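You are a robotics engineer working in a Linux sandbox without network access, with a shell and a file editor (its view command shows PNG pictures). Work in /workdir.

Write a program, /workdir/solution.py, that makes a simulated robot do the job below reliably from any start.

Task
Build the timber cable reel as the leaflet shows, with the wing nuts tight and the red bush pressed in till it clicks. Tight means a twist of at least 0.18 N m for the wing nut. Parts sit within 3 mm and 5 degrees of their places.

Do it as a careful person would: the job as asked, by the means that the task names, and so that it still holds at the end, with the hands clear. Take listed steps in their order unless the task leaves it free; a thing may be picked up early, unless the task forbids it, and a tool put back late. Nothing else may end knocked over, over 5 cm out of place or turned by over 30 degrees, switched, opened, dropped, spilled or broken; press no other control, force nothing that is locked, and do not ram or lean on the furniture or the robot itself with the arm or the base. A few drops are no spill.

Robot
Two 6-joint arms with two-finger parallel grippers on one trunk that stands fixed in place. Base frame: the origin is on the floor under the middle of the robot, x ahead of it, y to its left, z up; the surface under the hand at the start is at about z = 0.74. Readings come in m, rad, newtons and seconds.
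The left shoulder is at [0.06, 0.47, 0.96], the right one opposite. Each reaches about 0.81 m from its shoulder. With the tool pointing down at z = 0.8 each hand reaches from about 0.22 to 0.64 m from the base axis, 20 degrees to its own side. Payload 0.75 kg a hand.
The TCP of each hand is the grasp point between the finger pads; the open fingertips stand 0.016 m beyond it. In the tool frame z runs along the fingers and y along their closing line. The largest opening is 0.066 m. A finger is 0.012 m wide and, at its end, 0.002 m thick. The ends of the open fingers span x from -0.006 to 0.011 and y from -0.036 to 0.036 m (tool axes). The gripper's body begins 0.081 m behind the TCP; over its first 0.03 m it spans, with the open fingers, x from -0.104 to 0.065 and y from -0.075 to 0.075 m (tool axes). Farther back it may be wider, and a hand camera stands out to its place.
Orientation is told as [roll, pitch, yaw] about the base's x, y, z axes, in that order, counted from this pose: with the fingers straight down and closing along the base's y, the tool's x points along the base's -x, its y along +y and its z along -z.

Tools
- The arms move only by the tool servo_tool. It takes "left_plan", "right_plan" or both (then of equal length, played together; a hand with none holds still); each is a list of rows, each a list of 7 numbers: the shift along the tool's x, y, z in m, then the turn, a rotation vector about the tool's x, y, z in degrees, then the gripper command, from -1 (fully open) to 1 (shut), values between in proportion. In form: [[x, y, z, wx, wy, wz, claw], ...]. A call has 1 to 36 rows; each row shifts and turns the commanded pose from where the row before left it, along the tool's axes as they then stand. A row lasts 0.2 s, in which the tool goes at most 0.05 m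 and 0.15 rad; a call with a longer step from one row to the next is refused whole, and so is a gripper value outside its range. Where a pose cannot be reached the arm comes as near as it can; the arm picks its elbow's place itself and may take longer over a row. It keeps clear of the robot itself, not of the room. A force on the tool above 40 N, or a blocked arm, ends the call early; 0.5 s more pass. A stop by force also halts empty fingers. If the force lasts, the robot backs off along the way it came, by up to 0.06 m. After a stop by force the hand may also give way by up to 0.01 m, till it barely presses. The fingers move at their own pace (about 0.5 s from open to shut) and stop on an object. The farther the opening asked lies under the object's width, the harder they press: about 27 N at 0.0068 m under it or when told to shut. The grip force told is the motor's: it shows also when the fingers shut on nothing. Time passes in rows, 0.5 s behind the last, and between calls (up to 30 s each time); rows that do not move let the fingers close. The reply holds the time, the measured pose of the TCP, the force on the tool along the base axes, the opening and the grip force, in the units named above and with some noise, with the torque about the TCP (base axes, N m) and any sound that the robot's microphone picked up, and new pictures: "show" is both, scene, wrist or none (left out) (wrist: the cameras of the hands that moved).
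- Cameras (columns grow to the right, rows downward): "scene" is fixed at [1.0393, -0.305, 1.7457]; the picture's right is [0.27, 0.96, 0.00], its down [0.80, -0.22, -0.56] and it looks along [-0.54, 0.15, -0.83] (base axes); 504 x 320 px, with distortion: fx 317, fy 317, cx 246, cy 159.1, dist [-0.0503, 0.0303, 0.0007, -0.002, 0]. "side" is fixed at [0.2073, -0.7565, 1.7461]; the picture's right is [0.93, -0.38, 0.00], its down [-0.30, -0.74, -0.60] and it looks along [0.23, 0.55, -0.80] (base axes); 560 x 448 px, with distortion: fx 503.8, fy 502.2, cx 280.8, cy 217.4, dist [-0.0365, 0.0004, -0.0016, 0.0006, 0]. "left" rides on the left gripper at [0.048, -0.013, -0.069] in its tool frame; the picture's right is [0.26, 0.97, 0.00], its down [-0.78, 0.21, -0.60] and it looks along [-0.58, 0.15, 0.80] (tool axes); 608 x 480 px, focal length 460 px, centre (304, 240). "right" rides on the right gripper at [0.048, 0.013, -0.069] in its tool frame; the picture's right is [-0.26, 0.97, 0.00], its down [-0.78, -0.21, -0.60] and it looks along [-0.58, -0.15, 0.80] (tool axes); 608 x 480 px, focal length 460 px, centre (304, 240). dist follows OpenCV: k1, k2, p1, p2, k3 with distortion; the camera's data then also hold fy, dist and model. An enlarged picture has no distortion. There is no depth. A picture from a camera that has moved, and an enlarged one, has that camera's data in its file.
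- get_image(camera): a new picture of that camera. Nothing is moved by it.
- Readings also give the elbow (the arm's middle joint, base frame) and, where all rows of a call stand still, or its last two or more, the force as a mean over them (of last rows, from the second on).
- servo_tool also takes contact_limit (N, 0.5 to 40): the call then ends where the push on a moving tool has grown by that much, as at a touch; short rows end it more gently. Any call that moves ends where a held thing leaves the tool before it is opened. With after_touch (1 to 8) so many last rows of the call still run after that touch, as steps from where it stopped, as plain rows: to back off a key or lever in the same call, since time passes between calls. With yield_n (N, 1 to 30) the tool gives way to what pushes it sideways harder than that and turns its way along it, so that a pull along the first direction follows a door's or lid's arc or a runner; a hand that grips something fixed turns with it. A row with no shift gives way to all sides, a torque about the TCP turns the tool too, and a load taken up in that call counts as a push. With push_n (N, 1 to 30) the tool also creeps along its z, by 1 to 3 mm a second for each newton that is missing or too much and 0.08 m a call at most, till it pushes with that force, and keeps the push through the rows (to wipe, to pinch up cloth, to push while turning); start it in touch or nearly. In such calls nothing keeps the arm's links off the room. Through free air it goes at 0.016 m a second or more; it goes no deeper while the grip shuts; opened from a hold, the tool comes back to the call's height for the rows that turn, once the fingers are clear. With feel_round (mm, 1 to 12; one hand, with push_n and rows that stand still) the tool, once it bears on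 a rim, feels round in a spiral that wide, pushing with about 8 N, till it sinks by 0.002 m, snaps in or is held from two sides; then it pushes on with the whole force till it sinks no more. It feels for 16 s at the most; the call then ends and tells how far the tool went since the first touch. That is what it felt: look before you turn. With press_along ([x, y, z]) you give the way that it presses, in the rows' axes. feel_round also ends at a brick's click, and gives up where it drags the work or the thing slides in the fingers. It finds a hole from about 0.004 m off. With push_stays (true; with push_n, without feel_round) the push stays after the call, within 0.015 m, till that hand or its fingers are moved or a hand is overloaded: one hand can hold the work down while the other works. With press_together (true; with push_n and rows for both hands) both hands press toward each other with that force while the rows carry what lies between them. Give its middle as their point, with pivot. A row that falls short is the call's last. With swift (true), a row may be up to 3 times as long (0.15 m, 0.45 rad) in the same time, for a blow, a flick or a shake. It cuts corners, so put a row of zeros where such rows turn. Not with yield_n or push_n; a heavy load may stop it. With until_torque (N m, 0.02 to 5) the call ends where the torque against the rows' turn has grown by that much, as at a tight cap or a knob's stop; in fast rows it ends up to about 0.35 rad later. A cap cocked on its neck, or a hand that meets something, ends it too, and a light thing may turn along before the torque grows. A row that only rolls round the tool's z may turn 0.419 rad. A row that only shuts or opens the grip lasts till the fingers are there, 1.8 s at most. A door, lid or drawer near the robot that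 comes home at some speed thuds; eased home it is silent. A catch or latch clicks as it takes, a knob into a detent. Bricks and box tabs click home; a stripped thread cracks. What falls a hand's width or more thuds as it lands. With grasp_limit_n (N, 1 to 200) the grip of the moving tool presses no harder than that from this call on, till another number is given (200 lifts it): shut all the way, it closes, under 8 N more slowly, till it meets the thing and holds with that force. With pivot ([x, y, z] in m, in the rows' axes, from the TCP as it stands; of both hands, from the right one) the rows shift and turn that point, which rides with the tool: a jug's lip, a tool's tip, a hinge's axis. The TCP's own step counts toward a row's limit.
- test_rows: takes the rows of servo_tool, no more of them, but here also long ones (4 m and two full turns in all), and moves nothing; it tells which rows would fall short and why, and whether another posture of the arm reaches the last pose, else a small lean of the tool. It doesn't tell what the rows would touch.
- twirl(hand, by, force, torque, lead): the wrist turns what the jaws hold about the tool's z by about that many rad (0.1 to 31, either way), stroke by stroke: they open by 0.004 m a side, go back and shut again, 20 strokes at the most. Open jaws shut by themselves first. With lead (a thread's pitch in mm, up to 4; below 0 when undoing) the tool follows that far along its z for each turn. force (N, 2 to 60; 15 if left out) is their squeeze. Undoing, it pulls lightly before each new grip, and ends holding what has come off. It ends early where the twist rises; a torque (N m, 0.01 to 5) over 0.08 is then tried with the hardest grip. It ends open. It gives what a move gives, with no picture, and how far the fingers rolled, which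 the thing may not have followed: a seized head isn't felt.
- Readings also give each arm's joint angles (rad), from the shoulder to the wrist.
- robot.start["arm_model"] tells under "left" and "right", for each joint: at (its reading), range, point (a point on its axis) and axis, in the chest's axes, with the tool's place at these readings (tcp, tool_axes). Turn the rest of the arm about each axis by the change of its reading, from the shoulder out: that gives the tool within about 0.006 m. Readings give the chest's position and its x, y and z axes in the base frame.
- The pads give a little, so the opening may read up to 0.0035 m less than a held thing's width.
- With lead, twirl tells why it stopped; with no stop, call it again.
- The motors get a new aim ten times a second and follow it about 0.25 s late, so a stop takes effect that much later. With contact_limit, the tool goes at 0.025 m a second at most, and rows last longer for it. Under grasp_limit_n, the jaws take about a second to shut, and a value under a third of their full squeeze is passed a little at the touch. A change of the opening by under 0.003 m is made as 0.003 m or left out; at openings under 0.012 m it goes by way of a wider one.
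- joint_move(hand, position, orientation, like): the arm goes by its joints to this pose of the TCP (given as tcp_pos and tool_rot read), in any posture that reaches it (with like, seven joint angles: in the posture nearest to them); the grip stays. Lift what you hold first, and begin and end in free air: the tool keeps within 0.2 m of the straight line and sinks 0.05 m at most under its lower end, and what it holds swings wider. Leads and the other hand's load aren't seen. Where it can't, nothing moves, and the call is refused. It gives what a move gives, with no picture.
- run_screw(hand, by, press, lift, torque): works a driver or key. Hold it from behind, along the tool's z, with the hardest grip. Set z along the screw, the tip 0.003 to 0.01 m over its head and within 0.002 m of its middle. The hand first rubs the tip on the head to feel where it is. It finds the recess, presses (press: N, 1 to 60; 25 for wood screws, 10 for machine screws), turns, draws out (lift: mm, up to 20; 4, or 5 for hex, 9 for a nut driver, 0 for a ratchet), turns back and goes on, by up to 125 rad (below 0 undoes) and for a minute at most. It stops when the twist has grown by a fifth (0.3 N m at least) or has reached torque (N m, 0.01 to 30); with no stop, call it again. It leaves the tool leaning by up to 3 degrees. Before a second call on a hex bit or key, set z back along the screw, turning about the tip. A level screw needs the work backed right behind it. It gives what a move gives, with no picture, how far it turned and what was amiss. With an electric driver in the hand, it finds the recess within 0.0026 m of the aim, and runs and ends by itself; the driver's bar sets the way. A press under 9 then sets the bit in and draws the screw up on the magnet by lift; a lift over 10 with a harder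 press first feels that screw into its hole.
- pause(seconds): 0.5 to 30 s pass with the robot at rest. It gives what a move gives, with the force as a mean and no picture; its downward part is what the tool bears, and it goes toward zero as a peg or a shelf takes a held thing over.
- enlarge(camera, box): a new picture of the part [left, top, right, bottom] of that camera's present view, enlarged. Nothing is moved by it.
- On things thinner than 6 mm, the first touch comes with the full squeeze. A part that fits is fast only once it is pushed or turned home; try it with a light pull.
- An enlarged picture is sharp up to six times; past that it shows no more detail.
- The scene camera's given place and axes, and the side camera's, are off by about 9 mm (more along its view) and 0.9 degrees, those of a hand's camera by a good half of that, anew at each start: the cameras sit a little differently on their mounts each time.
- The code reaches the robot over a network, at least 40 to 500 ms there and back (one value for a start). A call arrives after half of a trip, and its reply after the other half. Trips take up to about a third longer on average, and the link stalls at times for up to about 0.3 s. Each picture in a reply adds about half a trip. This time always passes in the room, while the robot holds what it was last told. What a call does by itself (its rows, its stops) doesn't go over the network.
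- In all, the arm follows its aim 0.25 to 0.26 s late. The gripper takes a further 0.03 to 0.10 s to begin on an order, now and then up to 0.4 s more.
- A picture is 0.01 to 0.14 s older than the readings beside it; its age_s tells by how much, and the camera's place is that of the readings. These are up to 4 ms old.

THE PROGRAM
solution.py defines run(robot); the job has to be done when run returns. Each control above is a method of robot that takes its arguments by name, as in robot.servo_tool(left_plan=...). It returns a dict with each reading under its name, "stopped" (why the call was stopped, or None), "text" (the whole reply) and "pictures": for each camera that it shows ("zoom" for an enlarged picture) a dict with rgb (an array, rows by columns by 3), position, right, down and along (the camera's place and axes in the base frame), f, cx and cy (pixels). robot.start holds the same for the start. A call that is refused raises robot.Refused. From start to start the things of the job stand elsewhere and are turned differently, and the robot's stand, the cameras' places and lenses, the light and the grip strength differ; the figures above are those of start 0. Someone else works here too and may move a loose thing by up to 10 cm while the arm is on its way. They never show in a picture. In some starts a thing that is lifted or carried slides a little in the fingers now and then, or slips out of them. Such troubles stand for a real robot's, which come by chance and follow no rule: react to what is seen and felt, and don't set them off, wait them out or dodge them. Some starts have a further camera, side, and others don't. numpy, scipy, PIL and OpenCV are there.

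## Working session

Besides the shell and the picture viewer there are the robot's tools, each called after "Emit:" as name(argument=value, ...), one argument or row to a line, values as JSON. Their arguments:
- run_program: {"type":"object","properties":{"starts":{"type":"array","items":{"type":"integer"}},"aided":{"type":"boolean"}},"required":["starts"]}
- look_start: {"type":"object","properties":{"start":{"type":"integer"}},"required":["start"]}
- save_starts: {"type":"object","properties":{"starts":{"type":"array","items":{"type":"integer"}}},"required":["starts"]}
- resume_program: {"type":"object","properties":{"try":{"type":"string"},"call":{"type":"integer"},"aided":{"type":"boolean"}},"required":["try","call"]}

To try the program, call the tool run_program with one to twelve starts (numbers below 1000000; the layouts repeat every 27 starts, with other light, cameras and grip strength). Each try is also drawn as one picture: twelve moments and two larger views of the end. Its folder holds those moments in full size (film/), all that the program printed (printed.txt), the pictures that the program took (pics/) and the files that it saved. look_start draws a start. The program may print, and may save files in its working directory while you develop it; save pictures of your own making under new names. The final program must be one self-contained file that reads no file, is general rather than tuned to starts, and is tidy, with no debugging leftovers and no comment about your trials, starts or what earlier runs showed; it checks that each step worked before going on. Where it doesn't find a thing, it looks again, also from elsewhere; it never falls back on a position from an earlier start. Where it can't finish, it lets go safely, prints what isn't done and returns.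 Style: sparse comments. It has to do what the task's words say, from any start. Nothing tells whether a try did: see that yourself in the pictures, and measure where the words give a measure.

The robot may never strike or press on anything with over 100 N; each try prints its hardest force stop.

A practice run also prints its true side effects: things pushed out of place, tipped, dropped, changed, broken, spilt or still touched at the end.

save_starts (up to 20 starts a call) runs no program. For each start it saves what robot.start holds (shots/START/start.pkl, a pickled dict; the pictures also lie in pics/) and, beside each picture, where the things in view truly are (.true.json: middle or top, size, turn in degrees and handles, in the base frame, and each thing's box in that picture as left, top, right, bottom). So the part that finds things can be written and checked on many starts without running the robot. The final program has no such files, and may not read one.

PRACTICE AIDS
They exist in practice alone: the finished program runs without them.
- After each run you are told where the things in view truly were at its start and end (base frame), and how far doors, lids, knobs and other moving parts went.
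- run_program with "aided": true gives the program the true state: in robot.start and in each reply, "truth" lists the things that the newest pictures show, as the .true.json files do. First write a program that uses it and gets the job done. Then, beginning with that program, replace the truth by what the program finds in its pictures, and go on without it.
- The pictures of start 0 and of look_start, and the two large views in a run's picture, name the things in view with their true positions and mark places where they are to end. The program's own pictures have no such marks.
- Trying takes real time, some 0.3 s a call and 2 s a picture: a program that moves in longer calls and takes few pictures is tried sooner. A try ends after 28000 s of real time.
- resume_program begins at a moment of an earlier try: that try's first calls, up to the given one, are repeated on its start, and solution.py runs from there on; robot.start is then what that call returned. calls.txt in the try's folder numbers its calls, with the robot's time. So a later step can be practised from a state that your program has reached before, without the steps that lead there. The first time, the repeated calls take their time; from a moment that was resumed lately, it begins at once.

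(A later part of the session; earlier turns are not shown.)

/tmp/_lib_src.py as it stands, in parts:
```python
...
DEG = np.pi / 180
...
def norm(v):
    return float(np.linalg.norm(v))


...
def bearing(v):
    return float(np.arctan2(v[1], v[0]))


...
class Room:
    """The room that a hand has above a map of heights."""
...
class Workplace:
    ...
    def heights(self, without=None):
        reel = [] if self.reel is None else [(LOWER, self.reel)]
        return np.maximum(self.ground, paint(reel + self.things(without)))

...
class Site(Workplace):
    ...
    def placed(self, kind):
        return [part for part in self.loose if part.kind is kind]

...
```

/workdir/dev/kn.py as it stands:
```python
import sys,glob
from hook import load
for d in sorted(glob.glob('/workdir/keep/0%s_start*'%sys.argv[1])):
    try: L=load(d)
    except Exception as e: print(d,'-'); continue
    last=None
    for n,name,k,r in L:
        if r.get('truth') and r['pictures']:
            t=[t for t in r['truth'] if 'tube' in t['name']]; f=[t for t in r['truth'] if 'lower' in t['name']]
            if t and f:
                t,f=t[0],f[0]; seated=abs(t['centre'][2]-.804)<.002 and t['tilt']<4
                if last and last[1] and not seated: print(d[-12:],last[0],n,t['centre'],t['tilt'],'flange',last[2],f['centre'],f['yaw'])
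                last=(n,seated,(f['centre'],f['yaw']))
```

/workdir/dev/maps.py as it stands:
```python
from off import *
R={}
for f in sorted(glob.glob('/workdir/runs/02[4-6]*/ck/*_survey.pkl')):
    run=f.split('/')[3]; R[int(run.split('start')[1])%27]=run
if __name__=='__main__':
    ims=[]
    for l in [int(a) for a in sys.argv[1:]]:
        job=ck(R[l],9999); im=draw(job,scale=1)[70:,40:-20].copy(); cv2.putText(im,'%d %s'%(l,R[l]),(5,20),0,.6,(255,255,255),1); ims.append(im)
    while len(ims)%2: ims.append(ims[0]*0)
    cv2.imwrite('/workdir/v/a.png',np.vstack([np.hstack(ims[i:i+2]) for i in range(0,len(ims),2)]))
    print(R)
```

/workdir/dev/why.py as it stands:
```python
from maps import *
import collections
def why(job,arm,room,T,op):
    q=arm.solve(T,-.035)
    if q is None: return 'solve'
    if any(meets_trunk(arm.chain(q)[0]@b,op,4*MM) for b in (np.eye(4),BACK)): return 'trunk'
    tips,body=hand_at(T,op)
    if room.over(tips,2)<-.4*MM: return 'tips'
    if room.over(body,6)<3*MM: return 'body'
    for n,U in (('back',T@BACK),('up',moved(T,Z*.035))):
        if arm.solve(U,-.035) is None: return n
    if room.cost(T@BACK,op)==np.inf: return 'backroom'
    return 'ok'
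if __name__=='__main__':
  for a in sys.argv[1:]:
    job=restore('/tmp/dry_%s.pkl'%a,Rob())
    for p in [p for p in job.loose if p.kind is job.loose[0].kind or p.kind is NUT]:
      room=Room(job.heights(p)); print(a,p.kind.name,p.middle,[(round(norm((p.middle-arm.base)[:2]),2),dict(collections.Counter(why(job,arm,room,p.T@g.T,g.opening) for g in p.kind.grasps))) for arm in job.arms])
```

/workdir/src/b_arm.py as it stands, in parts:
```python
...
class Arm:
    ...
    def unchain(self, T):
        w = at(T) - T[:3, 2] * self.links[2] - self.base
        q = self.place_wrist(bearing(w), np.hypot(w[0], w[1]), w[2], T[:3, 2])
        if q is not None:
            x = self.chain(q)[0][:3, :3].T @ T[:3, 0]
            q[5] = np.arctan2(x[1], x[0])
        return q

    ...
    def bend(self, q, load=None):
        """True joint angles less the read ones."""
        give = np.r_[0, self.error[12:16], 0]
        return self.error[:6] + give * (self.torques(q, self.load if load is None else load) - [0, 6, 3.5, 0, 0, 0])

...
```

Emit:
run_program(
  starts=[152,133,110,111,112,113,114,115,116,117],
  aided=true,
)

```text
start 152: the program ran to its end; ended at 2090 s after 820 calls; force stops 0; side effects: none; picture: runs/030_start152/film.png
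truly, at the start (base frame, m): lower flange middle [0.513, -0.205, 0.803], turned -92.0 degrees; spindle tube middle [0.54, -0.417, 0.797], turned -112.0 degrees; upper flange middle [0.521, -0.592, 0.756], turned 8.0 degrees; stave middle [0.485, 0.007, 0.796], turned -90.0 degrees; stave middle [0.485, 0.059, 0.796], turned -90.0 degrees; stave middle [0.485, 0.111, 0.796], turned -90.0 degrees; stave middle [0.485, 0.163, 0.796], turned -90.0 degrees; stave middle [0.58, 0.007, 0.796], turned -90.0 degrees; stave middle [0.58, 0.059, 0.796], turned -90.0 degrees; stave middle [0.58, 0.111, 0.796], turned -90.0 degrees; stave middle [0.58, 0.163, 0.796], turned -90.0 degrees; thick washer middle [0.325, -0.005, 0.758], turned -90.0 degrees; thick washer middle [0.325, 0.055, 0.758], turned -90.0 degrees; thick washer middle [0.325, 0.115, 0.758], turned -90.0 degrees; thick washer middle [0.325, 0.175, 0.758], turned -90.0 degrees; wing nut middle [0.484, -0.041, 0.748], turned 38.0 degrees
truly, at the end (base frame, m): lower flange middle [0.469, -0.263, 0.803], turned -95.0 degrees; spindle tube middle [0.469, -0.263, 0.804], turned -116.0 degrees; upper flange middle [0.469, -0.263, 0.854], turned -6.0 degrees; stave middle [0.436, -0.327, 0.797], turned -118.0 degrees; stave middle [0.49, -0.332, 0.797], turned -73.0 degrees; stave middle [0.538, -0.241, 0.797], turned 18.0 degrees; stave middle [0.448, -0.194, 0.797], turned 107.0 degrees; stave middle [0.532, -0.298, 0.797], turned -28.0 degrees; stave middle [0.502, -0.199, 0.797], turned 63.0 degrees; stave middle [0.406, -0.229, 0.797], turned 152.0 degrees; stave middle [0.401, -0.286, 0.797], turned -163.0 degrees; thick washer middle [0.505, -0.306, 0.856], turned -103.0 degrees; thick washer middle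 [0.512, -0.227, 0.856], turned -102.0 degrees; thick washer middle [0.426, -0.299, 0.856], turned -42.0 degrees; thick washer middle [0.433, -0.221, 0.856], turned -120.0 degrees; wing nut middle [0.512, -0.227, 0.868], turned 143.0 degrees
Not done: 1 x wing nut, 1 x bush (the fingers missed the wing nut).
built 17 calls 820 pics 186 cpu 192 clock 2089.9

start 133: the program ran to its end; ended at 1987 s after 988 calls; force stops 0; side effects: none; picture: runs/030_start133/film.png
truly, at the start (base frame, m): lower flange middle [0.505, 0.03, 0.803], turned -90.0 degrees; spindle tube middle [0.517, -0.128, 0.797], turned -77.0 degrees; upper flange middle [0.448, -0.378, 0.756], turned -26.0 degrees; stave middle [0.485, 0.207, 0.796], turned -90.0 degrees; stave middle [0.485, 0.259, 0.796], turned -90.0 degrees; stave middle [0.485, 0.311, 0.796], turned -90.0 degrees; stave middle [0.485, 0.363, 0.796], turned -90.0 degrees; stave middle [0.58, 0.207, 0.796], turned -90.0 degrees; stave middle [0.58, 0.259, 0.796], turned -90.0 degrees; stave middle [0.58, 0.311, 0.796], turned -90.0 degrees; stave middle [0.58, 0.363, 0.796], turned -90.0 degrees; thick washer middle [0.325, 0.195, 0.758], turned -90.0 degrees; thick washer middle [0.325, 0.255, 0.758], turned -90.0 degrees; thick washer middle [0.325, 0.315, 0.758], turned -90.0 degrees; thick washer middle [0.325, 0.375, 0.758], turned -90.0 degrees; wing nut middle [0.455, 0.454, 0.748], turned 59.0 degrees
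truly, at the end (base frame, m): lower flange middle [0.357, -0.146, 0.803], turned -77.0 degrees; spindle tube middle [0.357, -0.146, 0.804], turned -63.0 degrees; upper flange middle [0.357, -0.147, 0.854], turned 13.0 degrees; stave middle [0.345, -0.218, 0.797], turned -99.0 degrees; stave middle [0.398, -0.206, 0.797], turned -54.0 degrees; stave middle [0.416, -0.105, 0.797], turned 36.0 degrees; stave middle [0.316, -0.087, 0.797], turned 125.0 degrees; stave middle [0.428, -0.159, 0.797], turned -9.0 degrees; stave middle [0.369, -0.075, 0.797], turned 81.0 degrees; stave middle [0.286, -0.135, 0.797], turned 170.0 degrees; stave middle [0.298, -0.189, 0.797], turned -144.0 degrees; thick washer middle [0.405, -0.177, 0.856], turned -84.0 degrees; thick washer middle [0.386, -0.099, 0.856], turned -87.0 degrees; thick washer middle [0.309, -0.117, 0.856], turned -85.0 degrees; thick washer middle [0.327, -0.194, 0.856], turned -86.0 degrees; wing nut middle [0.309, -0.117, 0.868], turned -48.0 degrees
The reel is built.
built 19 calls 988 pics 202 cpu 118 clock 1987.1

start 110: the program ran to its end; ended at 1991 s after 891 calls; force stops 0; side effects: none; picture: runs/030_start110/film.png
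truly, at the start (base frame, m): lower flange middle [0.457, -0.185, 0.803], turned -98.0 degrees; spindle tube middle [0.483, -0.374, 0.797], turned -107.0 degrees; upper flange middle [0.397, -0.571, 0.756], turned 63.0 degrees; stave middle [0.435, 0.007, 0.796], turned -90.0 degrees; stave middle [0.435, 0.059, 0.796], turned -90.0 degrees; stave middle [0.435, 0.111, 0.796], turned -90.0 degrees; stave middle [0.435, 0.163, 0.796], turned -90.0 degrees; stave middle [0.53, 0.007, 0.796], turned -90.0 degrees; stave middle [0.53, 0.059, 0.796], turned -90.0 degrees; stave middle [0.53, 0.111, 0.796], turned -90.0 degrees; stave middle [0.53, 0.163, 0.796], turned -90.0 degrees; thick washer middle [0.275, -0.005, 0.758], turned -90.0 degrees; thick washer middle [0.275, 0.055, 0.758], turned -90.0 degrees; thick washer middle [0.275, 0.115, 0.758], turned -90.0 degrees; thick washer middle [0.275, 0.175, 0.758], turned -90.0 degrees; wing nut middle [0.233, 0.238, 0.748], turned 57.0 degrees
truly, at the end (base frame, m): lower flange middle [0.393, -0.25, 0.803], turned -109.0 degrees; spindle tube middle [0.393, -0.25, 0.804], turned -126.0 degrees; upper flange middle [0.393, -0.25, 0.854], turned 71.0 degrees; stave middle [0.346, -0.304, 0.797], turned -131.0 degrees; stave middle [0.397, -0.322, 0.797], turned -86.0 degrees; stave middle [0.465, -0.246, 0.797], turned 3.0 degrees; stave middle [0.39, -0.178, 0.797], turned 93.0 degrees; stave middle [0.447, -0.298, 0.797], turned -41.0 degrees; stave middle [0.442, -0.196, 0.797], turned 48.0 degrees; stave middle [0.339, -0.202, 0.797], turned 138.0 degrees; stave middle [0.321, -0.254, 0.797], turned -177.0 degrees; thick washer middle [0.418, -0.3, 0.856], turned -119.0 degrees; thick washer middle [0.443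, -0.225, 0.856], turned -109.0 degrees; thick washer middle [0.368, -0.199, 0.856], turned -96.0 degrees; thick washer middle [0.343, -0.274, 0.856], turned -101.0 degrees; wing nut middle [0.443, -0.225, 0.868], turned -67.0 degrees
The reel is built.
built 19 calls 891 pics 191 cpu 114 clock 1991.0

start 111: the program ran to its end; ended at 1895 s after 887 calls; force stops 0; side effects: none; picture: runs/030_start111/film.png
truly, at the start (base frame, m): lower flange middle [0.567, -0.13, 0.803], turned -95.0 degrees; spindle tube middle [0.604, -0.306, 0.797], turned -102.0 degrees; upper flange middle [0.524, -0.478, 0.756], turned -81.0 degrees; stave middle [0.535, 0.057, 0.796], turned -90.0 degrees; stave middle [0.535, 0.109, 0.796], turned -90.0 degrees; stave middle [0.535, 0.161, 0.796], turned -90.0 degrees; stave middle [0.535, 0.213, 0.796], turned -90.0 degrees; stave middle [0.63, 0.057, 0.796], turned -90.0 degrees; stave middle [0.63, 0.109, 0.796], turned -90.0 degrees; stave middle [0.63, 0.161, 0.796], turned -90.0 degrees; stave middle [0.63, 0.213, 0.796], turned -90.0 degrees; thick washer middle [0.375, 0.045, 0.758], turned -90.0 degrees; thick washer middle [0.375, 0.105, 0.758], turned -90.0 degrees; thick washer middle [0.375, 0.165, 0.758], turned -90.0 degrees; thick washer middle [0.375, 0.225, 0.758], turned -90.0 degrees; wing nut middle [0.44, 0.211, 0.756], turned 143.0 degrees
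truly, at the end (base frame, m): lower flange middle [0.4, -0.245, 0.803], turned -94.0 degrees; spindle tube middle [0.4, -0.246, 0.804], turned -107.0 degrees; upper flange middle [0.4, -0.245, 0.854], turned -94.0 degrees; stave middle [0.368, -0.31, 0.797], turned -117.0 degrees; stave middle [0.422, -0.314, 0.797], turned -72.0 degrees; stave middle [0.469, -0.224, 0.797], turned 18.0 degrees; stave middle [0.379, -0.177, 0.797], turned 108.0 degrees; stave middle [0.464, -0.279, 0.797], turned -27.0 degrees; stave middle [0.433, -0.181, 0.797], turned 63.0 degrees; stave middle [0.336, -0.213, 0.797], turned 153.0 degrees; stave middle [0.332, -0.269, 0.797], turned -162.0 degrees; thick washer middle [0.437, -0.288, 0.856], turned -100.0 degrees; thick washer middle [0.442, -0.208, 0.856], turned -100.0 degrees; thick washer middle [0.364, -0.203, 0.856], turned -88.0 degrees; thick washer middle [0.358, -0.282, 0.856], turned -90.0 degrees; wing nut middle [0.443, -0.209, 0.868], turned -76.0 degrees
The reel is built.
built 19 calls 887 pics 183 cpu 111 clock 1895.2

start 112: the program ran to its end; ended at 2335 s after 938 calls; force stops 0; side effects: none; picture: runs/030_start112/film.png
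truly, at the start (base frame, m): lower flange middle [0.455, -0.069, 0.803], turned -92.0 degrees; spindle tube middle [0.524, -0.25, 0.797], turned -87.0 degrees; upper flange middle [0.431, -0.45, 0.756], turned 88.0 degrees; stave middle [0.485, 0.107, 0.796], turned -90.0 degrees; stave middle [0.485, 0.159, 0.796], turned -90.0 degrees; stave middle [0.485, 0.211, 0.796], turned -90.0 degrees; stave middle [0.485, 0.263, 0.796], turned -90.0 degrees; stave middle [0.58, 0.107, 0.796], turned -90.0 degrees; stave middle [0.58, 0.159, 0.796], turned -90.0 degrees; stave middle [0.58, 0.211, 0.796], turned -90.0 degrees; stave middle [0.58, 0.263, 0.796], turned -90.0 degrees; thick washer middle [0.325, 0.095, 0.758], turned -90.0 degrees; thick washer middle [0.325, 0.155, 0.758], turned -90.0 degrees; thick washer middle [0.325, 0.215, 0.758], turned -90.0 degrees; thick washer middle [0.325, 0.275, 0.758], turned -90.0 degrees; wing nut middle [0.353, -0.279, 0.748], turned -71.0 degrees
truly, at the end (base frame, m): lower flange middle [0.362, -0.196, 0.803], turned -94.0 degrees; spindle tube middle [0.362, -0.196, 0.804], turned -90.0 degrees; upper flange middle [0.363, -0.196, 0.854], turned 86.0 degrees; stave middle [0.331, -0.261, 0.797], turned -116.0 degrees; stave middle [0.386, -0.264, 0.797], turned -71.0 degrees; stave middle [0.431, -0.173, 0.797], turned 19.0 degrees; stave middle [0.341, -0.127, 0.797], turned 108.0 degrees; stave middle [0.427, -0.228, 0.797], turned -27.0 degrees; stave middle [0.395, -0.131, 0.797], turned 64.0 degrees; stave middle [0.298, -0.163, 0.797], turned 154.0 degrees; stave middle [0.294, -0.219, 0.797], turned -161.0 degrees; thick washer middle [0.399, -0.238, 0.856], turned -101.0 degrees; thick washer middle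 [0.404, -0.16, 0.856], turned -89.0 degrees; thick washer middle [0.326, -0.154, 0.856], turned -103.0 degrees; thick washer middle [0.32, -0.232, 0.856], turned -103.0 degrees; wing nut middle [0.399, -0.238, 0.868], turned -85.0 degrees
The reel is built.
built 19 calls 938 pics 200 cpu 142 clock 2334.8

start 113: the program ran to its end; ended at 1987 s after 1051 calls; force stops 0; side effects: none; picture: runs/030_start113/film.png
truly, at the start (base frame, m): lower flange middle [0.483, -0.142, 0.803], turned -85.0 degrees; spindle tube middle [0.596, -0.313, 0.797], turned -103.0 degrees; upper flange middle [0.54, -0.539, 0.756], turned -21.0 degrees; stave middle [0.485, 0.057, 0.796], turned -90.0 degrees; stave middle [0.485, 0.109, 0.796], turned -90.0 degrees; stave middle [0.485, 0.161, 0.796], turned -90.0 degrees; stave middle [0.485, 0.213, 0.796], turned -90.0 degrees; stave middle [0.58, 0.057, 0.796], turned -90.0 degrees; stave middle [0.58, 0.109, 0.796], turned -90.0 degrees; stave middle [0.58, 0.161, 0.796], turned -90.0 degrees; stave middle [0.58, 0.213, 0.796], turned -90.0 degrees; thick washer middle [0.325, 0.045, 0.758], turned -90.0 degrees; thick washer middle [0.325, 0.105, 0.758], turned -90.0 degrees; thick washer middle [0.325, 0.165, 0.758], turned -90.0 degrees; thick washer middle [0.325, 0.225, 0.758], turned -90.0 degrees; wing nut middle [0.313, -0.02, 0.748], turned 172.0 degrees
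truly, at the end (base frame, m): lower flange middle [0.386, -0.252, 0.803], turned -82.0 degrees; spindle tube middle [0.386, -0.252, 0.804], turned -97.0 degrees; upper flange middle [0.386, -0.252, 0.854], turned 7.0 degrees; stave middle [0.367, -0.321, 0.797], turned -105.0 degrees; stave middle [0.422, -0.314, 0.797], turned -60.0 degrees; stave middle [0.449, -0.216, 0.797], turned 30.0 degrees; stave middle [0.351, -0.189, 0.797], turned 120.0 degrees; stave middle [0.456, -0.27, 0.797], turned -15.0 degrees; stave middle [0.406, -0.182, 0.797], turned 75.0 degrees; stave middle [0.317, -0.233, 0.797], turned 165.0 degrees; stave middle [0.324, -0.288, 0.797], turned -150.0 degrees; thick washer middle [0.431, -0.286, 0.856], turned -71.0 degrees; thick washer middle [0.353, -0.297, 0.856], turned -89.0 degrees; thick washer middle [0.42, -0.208, 0.856], turned -76.0 degrees; thick washer middle [0.342, -0.219, 0.856], turned -76.0 degrees; wing nut middle [0.352, -0.296, 0.868], turned -93.0 degrees
The reel is built.
built 19 calls 1051 pics 202 cpu 125 clock 1986.6

start 114: the program ran to its end; ended at 2012 s after 942 calls; force stops 2, the hardest at 47 N; side effects: none; picture: runs/030_start114/film.png
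truly, at the start (base frame, m): lower flange middle [0.375, -0.053, 0.803], turned 179.0 degrees; spindle tube middle [0.542, -0.159, 0.797], turned -68.0 degrees; upper flange middle [0.383, -0.382, 0.756], turned -102.0 degrees; stave middle [0.435, 0.157, 0.796], turned -90.0 degrees; stave middle [0.435, 0.209, 0.796], turned -90.0 degrees; stave middle [0.435, 0.261, 0.796], turned -90.0 degrees; stave middle [0.435, 0.313, 0.796], turned -90.0 degrees; stave middle [0.53, 0.157, 0.796], turned -90.0 degrees; stave middle [0.53, 0.209, 0.796], turned -90.0 degrees; stave middle [0.53, 0.261, 0.796], turned -90.0 degrees; stave middle [0.53, 0.313, 0.796], turned -90.0 degrees; thick washer middle [0.275, 0.145, 0.758], turned -90.0 degrees; thick washer middle [0.275, 0.205, 0.758], turned -90.0 degrees; thick washer middle [0.275, 0.265, 0.758], turned -90.0 degrees; thick washer middle [0.275, 0.325, 0.758], turned -90.0 degrees; wing nut middle [0.562, 0.38, 0.748], turned -147.0 degrees
truly, at the end (base frame, m): lower flange middle [0.338, -0.14, 0.803], turned 178.0 degrees; spindle tube middle [0.338, -0.14, 0.804], turned -72.0 degrees; upper flange middle [0.338, -0.14, 0.854], turned -93.0 degrees; stave middle [0.363, -0.207, 0.797], turned -70.0 degrees; stave middle [0.404, -0.17, 0.797], turned -25.0 degrees; stave middle [0.369, -0.074, 0.797], turned 65.0 degrees; stave middle [0.273, -0.109, 0.797], turned 155.0 degrees; stave middle [0.406, -0.115, 0.797], turned 20.0 degrees; stave middle [0.313, -0.072, 0.797], turned 110.0 degrees; stave middle [0.27, -0.164, 0.797], turned -160.0 degrees; stave middle [0.308, -0.206, 0.797], turned -114.0 degrees; thick washer middle [0.376, -0.181, 0.856], turned -83.0 degrees; thick washer middle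 [0.379, -0.102, 0.856], turned -98.0 degrees; thick washer middle [0.3, -0.098, 0.856], turned -87.0 degrees; thick washer middle [0.297, -0.177, 0.856], turned -95.0 degrees; wing nut middle [0.3, -0.098, 0.868], turned 119.0 degrees
The reel is built.
built 19 calls 942 pics 194 cpu 127 clock 2011.8

start 115: the program ran to its end; ended at 1869 s after 943 calls; force stops 1, the hardest at 40 N; side effects: none; picture: runs/030_start115/film.png
truly, at the start (base frame, m): lower flange middle [0.439, -0.16, 0.803], turned -88.0 degrees; spindle tube middle [0.484, -0.394, 0.797], turned -103.0 degrees; upper flange middle [0.452, -0.564, 0.756], turned -89.0 degrees; stave middle [0.435, 0.057, 0.796], turned -90.0 degrees; stave middle [0.435, 0.109, 0.796], turned -90.0 degrees; stave middle [0.435, 0.161, 0.796], turned -90.0 degrees; stave middle [0.435, 0.213, 0.796], turned -90.0 degrees; stave middle [0.53, 0.057, 0.796], turned -90.0 degrees; stave middle [0.53, 0.109, 0.796], turned -90.0 degrees; stave middle [0.53, 0.161, 0.796], turned -90.0 degrees; stave middle [0.53, 0.213, 0.796], turned -90.0 degrees; thick washer middle [0.275, 0.045, 0.758], turned -90.0 degrees; thick washer middle [0.275, 0.105, 0.758], turned -90.0 degrees; thick washer middle [0.275, 0.165, 0.758], turned -90.0 degrees; thick washer middle [0.275, 0.225, 0.758], turned -90.0 degrees; wing nut middle [0.432, 0.007, 0.748], turned 84.0 degrees
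truly, at the end (base frame, m): lower flange middle [0.39, -0.208, 0.803], turned -95.0 degrees; spindle tube middle [0.39, -0.208, 0.804], turned -110.0 degrees; upper flange middle [0.39, -0.208, 0.854], turned -95.0 degrees; stave middle [0.357, -0.273, 0.797], turned -117.0 degrees; stave middle [0.412, -0.277, 0.797], turned -73.0 degrees; stave middle [0.459, -0.186, 0.797], turned 17.0 degrees; stave middle [0.369, -0.139, 0.797], turned 107.0 degrees; stave middle [0.454, -0.241, 0.797], turned -28.0 degrees; stave middle [0.425, -0.145, 0.797], turned 62.0 degrees; stave middle [0.326, -0.175, 0.797], turned 152.0 degrees; stave middle [0.322, -0.231, 0.797], turned -162.0 degrees; thick washer middle [0.426, -0.251, 0.856], turned -101.0 degrees; thick washer middle [0.433, -0.172, 0.856], turned -64.0 degrees; thick washer middle [0.354, -0.165, 0.856], turned -86.0 degrees; thick washer middle [0.347, -0.244, 0.856], turned -83.0 degrees; wing nut middle [0.426, -0.251, 0.868], turned 132.0 degrees
The reel is built.
built 19 calls 943 pics 189 cpu 137 clock 1868.7

start 116: the program ran to its end; ended at 1803 s after 899 calls; force stops 0; side effects: none; picture: runs/030_start116/film.png
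truly, at the start (base frame, m): lower flange middle [0.466, -0.104, 0.803], turned -91.0 degrees; spindle tube middle [0.521, -0.289, 0.797], turned -82.0 degrees; upper flange middle [0.45, -0.467, 0.756], turned 175.0 degrees; stave middle [0.485, 0.107, 0.796], turned -90.0 degrees; stave middle [0.485, 0.159, 0.796], turned -90.0 degrees; stave middle [0.485, 0.211, 0.796], turned -90.0 degrees; stave middle [0.485, 0.263, 0.796], turned -90.0 degrees; stave middle [0.58, 0.107, 0.796], turned -90.0 degrees; stave middle [0.58, 0.159, 0.796], turned -90.0 degrees; stave middle [0.58, 0.211, 0.796], turned -90.0 degrees; stave middle [0.58, 0.263, 0.796], turned -90.0 degrees; thick washer middle [0.325, 0.095, 0.758], turned -90.0 degrees; thick washer middle [0.325, 0.155, 0.758], turned -90.0 degrees; thick washer middle [0.325, 0.215, 0.758], turned -90.0 degrees; thick washer middle [0.325, 0.275, 0.758], turned -90.0 degrees; wing nut middle [0.388, 0.141, 0.756], turned -80.0 degrees
truly, at the end (base frame, m): lower flange middle [0.386, -0.193, 0.803], turned -94.0 degrees; spindle tube middle [0.386, -0.193, 0.804], turned -82.0 degrees; upper flange middle [0.386, -0.192, 0.854], turned 176.0 degrees; stave middle [0.354, -0.257, 0.797], turned -116.0 degrees; stave middle [0.409, -0.261, 0.797], turned -71.0 degrees; stave middle [0.45, -0.225, 0.797], turned -27.0 degrees; stave middle [0.418, -0.128, 0.797], turned 64.0 degrees; stave middle [0.321, -0.161, 0.797], turned 154.0 degrees; stave middle [0.454, -0.169, 0.797], turned 19.0 degrees; stave middle [0.363, -0.124, 0.797], turned 109.0 degrees; stave middle [0.317, -0.215, 0.797], turned -162.0 degrees; thick washer middle [0.423, -0.235, 0.856], turned -102.0 degrees; thick washer middle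 [0.428, -0.156, 0.856], turned -105.0 degrees; thick washer middle [0.349, -0.15, 0.856], turned -102.0 degrees; thick washer middle [0.344, -0.229, 0.856], turned -102.0 degrees; wing nut middle [0.428, -0.156, 0.868], turned -68.0 degrees
The reel is built.
built 19 calls 899 pics 182 cpu 119 clock 1803.0

start 117: the program ran to its end; ended at 1962 s after 910 calls; force stops 0; side effects: none; picture: runs/030_start117/film.png
truly, at the start (base frame, m): lower flange middle [0.48, -0.1, 0.803], turned -90.0 degrees; spindle tube middle [0.629, -0.286, 0.797], turned -72.0 degrees; upper flange middle [0.447, -0.385, 0.756], turned -92.0 degrees; stave middle [0.485, 0.107, 0.796], turned -90.0 degrees; stave middle [0.485, 0.159, 0.796], turned -90.0 degrees; stave middle [0.485, 0.211, 0.796], turned -90.0 degrees; stave middle [0.485, 0.263, 0.796], turned -90.0 degrees; stave middle [0.58, 0.107, 0.796], turned -90.0 degrees; stave middle [0.58, 0.159, 0.796], turned -90.0 degrees; stave middle [0.58, 0.211, 0.796], turned -90.0 degrees; stave middle [0.58, 0.263, 0.796], turned -90.0 degrees; thick washer middle [0.325, 0.095, 0.758], turned -90.0 degrees; thick washer middle [0.325, 0.155, 0.758], turned -90.0 degrees; thick washer middle [0.325, 0.215, 0.758], turned -90.0 degrees; thick washer middle [0.325, 0.275, 0.758], turned -90.0 degrees; wing nut middle [0.391, 0.348, 0.748], turned -114.0 degrees
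truly, at the end (base frame, m): lower flange middle [0.371, -0.158, 0.803], turned -103.0 degrees; spindle tube middle [0.371, -0.158, 0.804], turned -99.0 degrees; upper flange middle [0.371, -0.158, 0.854], turned -103.0 degrees; stave middle [0.383, -0.229, 0.797], turned -80.0 degrees; stave middle [0.43, -0.2, 0.797], turned -35.0 degrees; stave middle [0.412, -0.099, 0.797], turned 55.0 degrees; stave middle [0.313, -0.116, 0.797], turned 145.0 degrees; stave middle [0.442, -0.145, 0.797], turned 10.0 degrees; stave middle [0.359, -0.087, 0.797], turned 100.0 degrees; stave middle [0.3, -0.17, 0.797], turned -170.0 degrees; stave middle [0.329, -0.216, 0.797], turned -125.0 degrees; thick washer middle [0.401, -0.205, 0.856], turned -112.0 degrees; thick washer middle [0.418, -0.128, 0.856], turned -114.0 degrees; thick washer middle [0.341, -0.111, 0.856], turned -94.0 degrees; thick washer middle [0.324, -0.188, 0.856], turned -111.0 degrees; wing nut middle [0.341, -0.111, 0.868], turned -85.0 degrees
The reel is built.
built 19 calls 910 pics 196 cpu 164 clock 1961.8
```

```bash
cd /workdir; cp -r runs/030_start* keep/; grep -c TROUBLE keep/030_start*/dbg.txt; grep -h "BUG" -A12 keep/030_start*/dbg.txt | head -40; for d in keep/030_start*; do echo $d; grep TROUBLE $d/dbg.txt | cut -c1-110; done; cd dev; python3 kn.py 30
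```

```text
keep/030_start110/dbg.txt:1
keep/030_start111/dbg.txt:0
keep/030_start112/dbg.txt:4
keep/030_start113/dbg.txt:4
keep/030_start114/dbg.txt:4
keep/030_start115/dbg.txt:0
keep/030_start116/dbg.txt:1
keep/030_start117/dbg.txt:3
keep/030_start133/dbg.txt:6
keep/030_start152/dbg.txt:24
keep/030_start110
388 900 TROUBLE Trouble('the washer does not go in') 
keep/030_start111
keep/030_start112
46 196 TROUBLE Trouble('the fingers missed the wing nut') 
128 404 TROUBLE Lost('the stave was lost from sight') 
244 684 TROUBLE Lost('the stave was lost from sight') 
611 1547 TROUBLE Trouble('the fingers missed the wing nut') 
keep/030_start113
192 433 TROUBLE Trouble('the stave does not go in') 
405 855 TROUBLE Trouble('the fingers do not get round the washer') 
530 1044 TROUBLE Trouble('the fingers missed the wing nut') 
585 1162 TROUBLE Trouble('the wing nut does not take the thread') 
keep/030_start114
188 463 TROUBLE Trouble('the fingers do not get round the stave') 
681 1471 TROUBLE Trouble('the fingers missed the wing nut') 
789 1697 TROUBLE Trouble('the fingers missed the wing nut') 
793 1706 TROUBLE Lost('the wing nut was lost from sight') 
keep/030_start115
keep/030_start116
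148 359 TROUBLE Trouble('the fingers do not get round the stave') 
keep/030_start117
223 535 TROUBLE Trouble('the fingers do not get round the stave') 
568 1242 TROUBLE Trouble('the fingers missed the wing nut') 
574 1279 TROUBLE Lost('the wing nut was lost from sight') 
keep/030_start133
169 406 TROUBLE Trouble('the fingers do not get round the stave') 
252 556 TROUBLE Trouble('the fingers do not get round the stave') 
376 796 TROUBLE Trouble('the fingers do not get round the stave') 
396 834 TROUBLE Trouble('the fingers do not get round the stave') 
413 882 TROUBLE Moved('the reel was lost from sight') 
863 1734 TROUBLE Lost('the wing nut was lost from sight') 
keep/030_start152
409 1010 TROUBLE Trouble('the fingers missed the washer') 
760 1798 TROUBLE Trouble('no hand can move the wing nut') 
760 1798 TROUBLE Trouble('no hand can move the wing nut') 
760 1798 TROUBLE Lost('the wing nut was lost from sight') 
764 1823 TROUBLE Trouble('no hand can move the wing nut') 
764 1823 TROUBLE Trouble('no hand can move the wing nut') 
764 1823 TROUBLE Lost('the wing nut was lost from sight') 
768 1847 TROUBLE Trouble('no hand can move the wing nut') 
768 1847 TROUBLE Trouble('no hand can move the wing nut') 
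768 1847 TROUBLE Lost('the wing nut was lost from sight') 
772 1876 TROUBLE Trouble('no hand can move the wing nut') 
772 1876 TROUBLE Trouble('no hand can move the wing nut') 
772 1876 TROUBLE Lost('the wing nut was lost from sight') 
776 1903 TROUBLE Trouble('no hand can move the wing nut') 
776 1903 TROUBLE Trouble('no hand can move the wing nut') 
776 1903 TROUBLE Lost('the wing nut was lost from sight') 
780 1932 TROUBLE Trouble('no hand can move the wing nut') 
780 1932 TROUBLE Trouble('no hand can move the wing nut') 
780 1932 TROUBLE Lost('the wing nut was lost from sight') 
784 1959 TROUBLE Trouble('no hand can move the wing nut') 
784 1959 TROUBLE Trouble('no hand can move the wing nut') 
784 1959 TROUBLE Lost('the wing nut was lost from sight') 
808 2048 TROUBLE Lost('the wing nut was lost from sight') 
817 2083 TROUBLE Trouble('the fingers missed the wing nut') 
```

```bash
cd /workdir/keep; grep -B5 "do not get round" 030_start*/dbg.txt | cut -c1-170 | grep -v "  see"; grep -n "shift wing\|pick.*wing\|fetch wing\|found wing\|  grip\|TROUBLE" 030_start152/dbg.txt | grep -A1 wing | cut -c1-200 | head -70
```

```text
030_start113/dbg.txt-400 843 fetch washer 0.02
030_start113/dbg.txt-400 843 pick right washer [327.5  44.8 756. ] tilt 0 q [ 1.1  1.1  0.7  0.   1.3 -0. ]
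030_start113/dbg.txt-403 853   settle 0 [-0.6  0.2 -2.   3.6 -0.2 -2.1] 2.0
030_start113/dbg.txt-405 855   settle 1 [ 0.8  2.   4.7  3.5 -4.9  3.7] -4.7
030_start113/dbg.txt:405 855 TROUBLE Trouble('the fingers do not get round the washer') 
--
030_start114/dbg.txt-180 445 fetch stave 0.43
030_start114/dbg.txt-180 445 pick right stave [281.1  56.9 740. ] tilt 15 q [1.1 1.  0.7 0.2 1.5 1.3]
030_start114/dbg.txt-185 460   settle 2 [ 1.3 -2.1 -0.6 -9.8  6.  -3.1] 0.7
030_start114/dbg.txt-188 463   settle 2 [ 1.1  2.1  4.5  4.8 -0.5  2.9] -4.5
030_start114/dbg.txt:188 463 TROUBLE Trouble('the fingers do not get round the stave') 
--
030_start116/dbg.txt-140 341 shift stave [('left', 1.79)]
030_start116/dbg.txt-140 341 pick left stave [578.  110.2 746. ] tilt 15 q [-0.7  1.   0.7  0.1  1.2  2.5]
030_start116/dbg.txt-143 354   settle 0 [-0.4 -0.5  0.1 -4.   3.  -0.2] -0.2
030_start116/dbg.txt-148 359   settle 4 [-1.   0.5 -7.3  3.3 -1.7 -2.4] 7.3
030_start116/dbg.txt:148 359 TROUBLE Trouble('the fingers do not get round the stave') 
--
030_start117/dbg.txt-218 521 fetch stave 0.57
030_start117/dbg.txt-218 521 pick right stave [300.8  14.4 740. ] tilt 15 q [1.  0.9 1.  0.2 1.4 1.1]
030_start117/dbg.txt-221 533   settle 0 [-0.9  0.4  2.3  5.  -8.   2.6] -2.4
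030_start117/dbg.txt-223 535   settle 1 [ 1.3  2.6  8.   7.  -8.2 -7.5] -8.0
030_start117/dbg.txt:223 535 TROUBLE Trouble('the fingers do not get round the stave') 
--
030_start133/dbg.txt-163 390 fetch stave 2.36
030_start133/dbg.txt-163 390 pick right stave [325.9  58.4 740. ] tilt 15 q [ 1.2  0.9  1.  -0.2  1.2  1. ]
030_start133/dbg.txt-167 404   settle 1 [-1.4 -1.   1.   1.8 -5.8 -5.7] -1.0
030_start133/dbg.txt-169 406   settle 1 [ -0.5   1.2   5.3   4.8 -10.6   1.4] -5.3
030_start133/dbg.txt:169 406 TROUBLE Trouble('the fingers do not get round the stave') 
--
030_start133/dbg.txt-247 541 fetch stave 0.64
030_start133/dbg.txt-247 541 pick right stave [324.1  57.7 740. ] tilt 15 q [ 1.2  1.   0.7 -0.3  1.4 -1.6]
030_start133/dbg.txt-250 553   settle 0 [-1.8 -0.4 -0.7  1.8 -1.3  4. ] 0.7
030_start133/dbg.txt-252 556   settle 1 [ 0.3  1.9  6.1  5.  -7.9  4.7] -6.0
030_start133/dbg.txt:252 556 TROUBLE Trouble('the fingers do not get round the stave') 
--
030_start133/dbg.txt-371 783 shift stave [('left', 2.76)]
030_start133/dbg.txt-371 783 pick left stave [585.7 364.3 746. ] tilt 0 q [-0.2  0.8  1.1  0.   1.3 -0.2]
030_start133/dbg.txt-374 794   settle 0 [-0.  -0.   1.6  2.8 -5.3  0.1] -1.6
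030_start133/dbg.txt-376 796   settle 1 [ 0.9  0.   4.9 -3.5 -9.1 -2.9] -5.0
030_start133/dbg.txt:376 796 TROUBLE Trouble('the fingers do not get round the stave') 
--
030_start133/dbg.txt-390 817 fetch stave 0.61
030_start133/dbg.txt-390 817 pick right stave [326.9  58.4 740. ] tilt 15 q [ 1.2  1.   0.7 -0.3  1.5 -1.6]
030_start133/dbg.txt-394 831   settle 1 [-0.3  0.   0.8  4.3 -6.4  3.6] -0.8
030_start133/dbg.txt-396 834   settle 1 [ 0.7  2.4  5.1  8.5 -6.1  5.1] -5.0
030_start133/dbg.txt:396 834 TROUBLE Trouble('the fingers do not get round the stave') 
38:40 147   found wing nut 0.91 [496.1 242.3 751. ] 90 True
39:40 147   found wing nut 0.8 [319.7 -75.7 751. ] 90 True
40:40 147   found wing nut 0.65 [481.1 -43.7 751. ] 90 True
41:40 147   found wing nut 0.62 [638.8 -38.6 751. ] 90 True
56:55 206   grip 36.8 26.7 [ 0.9  0.4  0.   1.9 -8.2  2.9] False 11
--
433:466 1119 fetch wing nut inf
434:466 1119 shift wing nut [('right', 1.41), ('right', 3.33), ('left', 5.26), ('left', 5.26)]
435:466 1119 pick right wing nut [315.6 -66.1 748. ] tilt 75 q [ 0.9  0.7  1.7  0.3  0.7 -1.3]
440:473 1137   grip 32.6 27.0 [ 0.6  2.4  0.   7.9 -6.1  7.1] True 16
446:479 1150 fetch wing nut 0.26
447:479 1150 pick right wing nut [ 378.7 -233.7  854. ] tilt 0 q [ 0.6  0.3  1.8 -0.   1.   0.9]
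452:484 1162   grip 14.8 27.2 [ 0.2 -0.   1.2  1.8 -4.4 -5.6] True 24
497:570 1343 fetch wing nut inf
498:570 1343 shift wing nut [('right', 5.17), ('left', 7.47)]
499:570 1343 pick right wing nut [474.7 -35.4 748. ] tilt 90 q [ 0.8  1.   1.1 -0.1  0.9  0.2]
503:577 1361   grip 9.5 27.3 [ 0.2  0.5 -0.9 -3.1  9.6  2.5] False 11
509:584 1378 fetch wing nut inf
510:584 1378 shift wing nut [('right', 1.43), ('right', 4.28)]
511:584 1378 pick right wing nut [ 389.6 -686.4  748.1] tilt 75 q [-0.6  0.7  1.6  0.1  1.1  0.3]
516:590 1394   grip 32.3 27.3 [ 1.  -1.5  1.4 -0.9 -2.4  2.7] True 11
522:597 1411 fetch wing nut 0.21
523:597 1411 pick right wing nut [ 444.9 -349.2  854. ] tilt 0 q [ 0.3  0.3  1.8 -0.   1.   0.3]
528:602 1423   grip 14.8 26.8 [-0.8 -0.9  1.2  0.3 -5.  -1.4] True 24
570:669 1576 fetch wing nut inf
571:669 1576 shift wing nut []
572:669 1576 fetch wing nut inf
573:669 1576 shift wing nut [('left', 3.71), ('left', 4.4)]
574:669 1576 pick left wing nut [505.4 237.5 748. ] tilt 75 q [-0.5  0.6  1.7 -0.   0.5 -0. ]
579:676 1597   grip 32.6 26.9 [ 1.2 -1.2  2.  -3.4 -6.   2.4] True 16
585:683 1614 fetch wing nut 0.25
586:683 1614 pick right wing nut [ 460.5 -166.3  854. ] tilt 0 q [ 0.7  0.6  1.3 -0.   1.2 -0.1]
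591:692 1636   grip 14.8 26.7 [  0.3   0.3  -0.1  -2.1 -10.8   2.3] True 24
636:760 1798 fetch wing nut inf
637:760 1798 shift wing nut []
638:760 1798 TROUBLE Trouble('no hand can move the wing nut') 
640:760 1798 fetch wing nut inf
641:760 1798 shift wing nut []
642:760 1798 TROUBLE Trouble('no hand can move the wing nut') 
644:760 1798 fetch wing nut inf
645:760 1798 shift wing nut []
646:760 1798 TROUBLE Lost('the wing nut was lost from sight') 
649:764 1823   found wing nut 0.87 [633.6 -37.  748.5] 90 True
651:764 1823 fetch wing nut inf
652:764 1823 shift wing nut []
653:764 1823 TROUBLE Trouble('no hand can move the wing nut') 
655:764 1823 fetch wing nut inf
656:764 1823 shift wing nut []
657:764 1823 TROUBLE Trouble('no hand can move the wing nut') 
659:764 1823 fetch wing nut inf
660:764 1823 shift wing nut []
661:764 1823 TROUBLE Lost('the wing nut was lost from sight') 
664:768 1847   found wing nut 0.86 [637.6 -37.5 748. ] 90 True
666:768 1847 fetch wing nut inf
667:768 1847 shift wing nut []
668:768 1847 TROUBLE Trouble('no hand can move the wing nut') 
670:768 1847 fetch wing nut inf
671:768 1847 shift wing nut []
672:768 1847 TROUBLE Trouble('no hand can move the wing nut') 
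674:768 1847 fetch wing nut inf
675:768 1847 shift wing nut []
676:768 1847 TROUBLE Lost('the wing nut was lost from sight') 
679:772 1876   found wing nut 0.84 [637.3 -37.1 748. ] 90 True
681:772 1876 fetch wing nut inf
682:772 1876 shift wing nut []
683:772 1876 TROUBLE Trouble('no hand can move the wing nut') 
685:772 1876 fetch wing nut inf
686:772 1876 shift wing nut []
687:772 1876 TROUBLE Trouble('no hand can move the wing nut') 
689:772 1876 fetch wing nut inf
```

```bash
cd /workdir/keep; sed -n '/^784 /,$p' 030_start152/dbg.txt | cut -c1-200 | tail -n +14; cd ../dev; cat > t.py <<'EOF'
from why import *
for call in (760,768,776,784):
    job=ck('030_start152',call)
    if not job.placed(NUT): continue
    p=job.placed(NUT)[0]; a=job.right
    room=Room(job.heights(p)); print(call,p.middle*1e3,np.degrees(bearing(p.T[:3,2])),norm((p.middle-a.base)[:2]),a.base,a.error[:6],a.error[12:],a.limits[1],a.rest)
    print([(w,round(g.tilt/DEG),round(g.width*1e3,1),g.cost) for g in NUT.grasps for w in [why(job,a,room,p.T@g.T,g.opening)] if w!='solve'])
    print(sorted([(round(q[1],3),round(q[4],2),round(g.tilt/DEG),round(g.width*1e3,1),g.cost) for g in NUT.grasps for aim in [a.unchain(p.T@g.T)] if aim is not None for q in [aim-a.bend(aim-a.bend(aim))]])[:12])
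EOF
python3 t.py | sed 's/np.float64//g'
```

```text
784 1959 TROUBLE Lost('the wing nut was lost from sight') 
786 1974   closer wing nut [632.9 -40.6 740. ] [740.] []
788 1988   tumbled [(np.float64(0.86), array([640.2, -37.5, 748. ]), 90), (np.float64(0.86), array([639.5, -37.5, 748. ]), 90)]
788 1988   found wing nut 0.86 [640.2 -37.5 748. ] 90 True
788 1988 === step 17 cpu 169 pics 178
788 1988 shift wing nut [('right', 7.89), ('right', 11.4)]
788 1988 pick right wing nut [650.6 -36.7 748. ] tilt 49 q None
790 2013   see wing nut 0.85 138 [ -2.4  -1.   -1.1  -6.6  -4.4 -21.5]
792 2016   settle 1 [-0.3 -0.4 -0.   2.3 -0.4  1.5] 0.0
795 2020   settle 2 [ 0.   1.  -0.   4.4  1.1  2.8] 0.8
797 2022   touch 5.5 [ 0.7 -0.2 -1.   5.2  1.1 -8.5] [-0.5, -1.0, 6.3]
798 2024   grip 31.4 26.7 [ 0.7 -0.2 -1.   5.2  1.1 -8.5] True 15
799 2025 set right [ 394.  -694.   743.2] q [-0.8  0.6  1.9  0.7  0.8 -0. ]
801 2034   held [0.81, 0.82] 115 [  0.4   0.1   1.2  -4.7   0.6 -16.6]
802 2036   settle 0 [-1.6 -1.3 -0.  -4.5  3.3  0. ] 5.0
804 2039   touch 5.5 [  4.1  -2.    1.4   8.3 -10.9 -19.7] [-2.2, 0.0, 17.7]
806 2042 === step 17 cpu 177 pics 180
806 2042 fetch wing nut 0.21
806 2042 pick right wing nut [ 398.4 -691.6  740. ] tilt 0 q [-0.6  0.6  1.9 -0.   0.7 -0.5]
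807 2046   see wing nut 0.16 134 [  6.1   2.6  -3.    1.7  -0.  813.3]
808 2048   see wing nut 0.42 96 [ 19.2  18.  -10.5  -0.6  -1.2 472.2]
808 2048 TROUBLE Lost('the wing nut was lost from sight') 
810 2056   closer wing nut [ 403.  -670.3  740. ] [740.] [(0.46, array([ 403. , -670.6,  748. ]))]
811 2060   tumbled [(np.float64(0.83), array([ 404.2, -671.4,  748. ]), 90), (np.float64(0.83), array([ 403.4, -670.7,  750.3]), 90)]
811 2060   found wing nut 0.83 [ 404.2 -671.4  748. ] 90 True
811 2060 === step 17 cpu 187 pics 185
811 2060 fetch wing nut inf
811 2060 shift wing nut [('right', 1.46), ('right', 3.32)]
811 2060 pick right wing nut [ 397.9 -679.9  748. ] tilt 75 q [-0.4  0.6  1.9 -0.4  0.8 -1. ]
812 2076   see wing nut 0.58 115 [ 1.  -0.5 -4.4 31.2 83.1 65.3]
813 2078   settle 0 [-1.1 -1.2 -0.1 -2.4  2.3 -2.6] 0.1
814 2079   settle 0 [-0.2 -0.1 -0.  -2.4 -3.6 -7.5] 5.8
816 2081   touch 5.5 [ 2.8 -0.6  3.  -8.5 -8.4 -1. ] [-8.7, 4.9, 18.8]
817 2083   grip 31.2 27.1 [ 2.8 -0.6  3.  -8.5 -8.4 -1. ] True 15
817 2083 TROUBLE Trouble('the fingers missed the wing nut') 
760 [638.8 -38.6 748. ] -178.31264075338177 0.7219201834646723 [ 0.06 -0.47  0.96] [-0.01 -0.    0.    0.03  0.02 -0.01] [0.   0.   0.01 0.  ] [-1.82  1.22] 1.3748757385145138
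[('tips', 57, 31.0, 1.8), ('body', 57, 31.0, 3.5), ('tips', 49, 32.7, 1.8), ('tips', 49, 32.7, 1.8), ('body', 49, 32.7, 3.5), ('tips', 49, 32.7, 3.5)]
[((1.152), (0.32), 49, 32.7, 3.5), ((1.157), (0.31), 49, 32.7, 1.8), ((1.164), (0.35), 49, 32.7, 3.5), ((1.166), (0.3), 57, 31.0, 3.5), ((1.168), (0.34), 49, 32.7, 1.8), ((1.171), (0.3), 57, 31.0, 1.8), ((1.179), (0.44), 52, 32.7, 3.5), ((1.18), (0.34), 57, 31.0, 3.5), ((1.184), (0.34), 57, 31.0, 1.8), ((1.184), (0.44), 52, 32.7, 1.8), ((1.197), (0.44), 60, 31.0, 3.5), ((1.199), (0.48), 52, 32.7, 3.5)]
768 [637.6  -37.53 748.  ] -176.8464249895925 0.721602465827537 [ 0.06 -0.47  0.96] [-0.01 -0.    0.    0.03  0.02 -0.01] [0.   0.   0.01 0.  ] [-1.82  1.22] 1.3748757385145138
[('tips', 57, 31.0, 1.8), ('body', 57, 31.0, 3.5), ('tips', 49, 32.7, 1.8), ('tips', 49, 32.7, 1.8), ('body', 52, 32.7, 3.5), ('body', 49, 32.7, 3.5), ('tips', 49, 32.7, 3.5)]
[((1.147), (0.3), 49, 32.7, 3.5), ((1.151), (0.3), 49, 32.7, 1.8), ((1.158), (0.33), 49, 32.7, 3.5), ((1.163), (0.33), 49, 32.7, 1.8), ((1.167), (0.32), 57, 31.0, 3.5), ((1.172), (0.31), 57, 31.0, 1.8), ((1.174), (0.42), 52, 32.7, 3.5), ((1.178), (0.42), 52, 32.7, 1.8), ((1.181), (0.35), 57, 31.0, 3.5), ((1.185), (0.35), 57, 31.0, 1.8), ((1.193), (0.46), 52, 32.7, 3.5), ((1.198), (0.45), 60, 31.0, 3.5)]
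776 [638.07 -37.56 748.  ] -177.8399769589379 0.7219593568701106 [ 0.06 -0.47  0.96] [-0.01 -0.    0.    0.03  0.02 -0.01] [0.   0.   0.01 0.  ] [-1.82  1.22] 1.3748757385145138
[('tips', 57, 31.0, 1.8), ('body', 57, 31.0, 3.5), ('tips', 49, 32.7, 1.8), ('tips', 49, 32.7, 1.8), ('body', 49, 32.7, 3.5), ('tips', 49, 32.7, 3.5)]
[((1.151), (0.31), 49, 32.7, 3.5), ((1.156), (0.31), 49, 32.7, 1.8), ((1.163), (0.34), 49, 32.7, 3.5), ((1.167), (0.31), 57, 31.0, 3.5), ((1.167), (0.34), 49, 32.7, 1.8), ((1.172), (0.31), 57, 31.0, 1.8), ((1.178), (0.43), 52, 32.7, 3.5), ((1.18), (0.34), 57, 31.0, 3.5), ((1.183), (0.43), 52, 32.7, 1.8), ((1.185), (0.34), 57, 31.0, 1.8), ((1.198), (0.44), 60, 31.0, 3.5), ((1.198), (0.47), 52, 32.7, 3.5)]
784 [638.11 -37.51 748.  ] -176.08173115456606 0.7220189180968619 [ 0.06 -0.47  0.96] [-0.01 -0.    0.    0.03  0.02 -0.01] [0.   0.   0.01 0.  ] [-1.82  1.22] 1.3748757385145138
[('tips', 57, 31.0, 1.8), ('body', 57, 31.0, 3.5), ('tips', 49, 32.7, 1.8), ('tips', 49, 32.7, 1.8), ('body', 52, 32.7, 3.5), ('body', 49, 32.7, 3.5), ('tips', 49, 32.7, 3.5)]
[((1.147), (0.29), 49, 32.7, 3.5), ((1.151), (0.29), 49, 32.7, 1.8), ((1.158), (0.32), 49, 32.7, 3.5), ((1.163), (0.32), 49, 32.7, 1.8), ((1.171), (0.33), 57, 31.0, 3.5), ((1.174), (0.42), 52, 32.7, 3.5), ((1.176), (0.32), 57, 31.0, 1.8), ((1.178), (0.42), 52, 32.7, 1.8), ((1.185), (0.36), 57, 31.0, 3.5), ((1.189), (0.36), 57, 31.0, 1.8), ((1.193), (0.46), 52, 32.7, 3.5), ((1.198), (0.46), 52, 32.7, 1.8)]
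```

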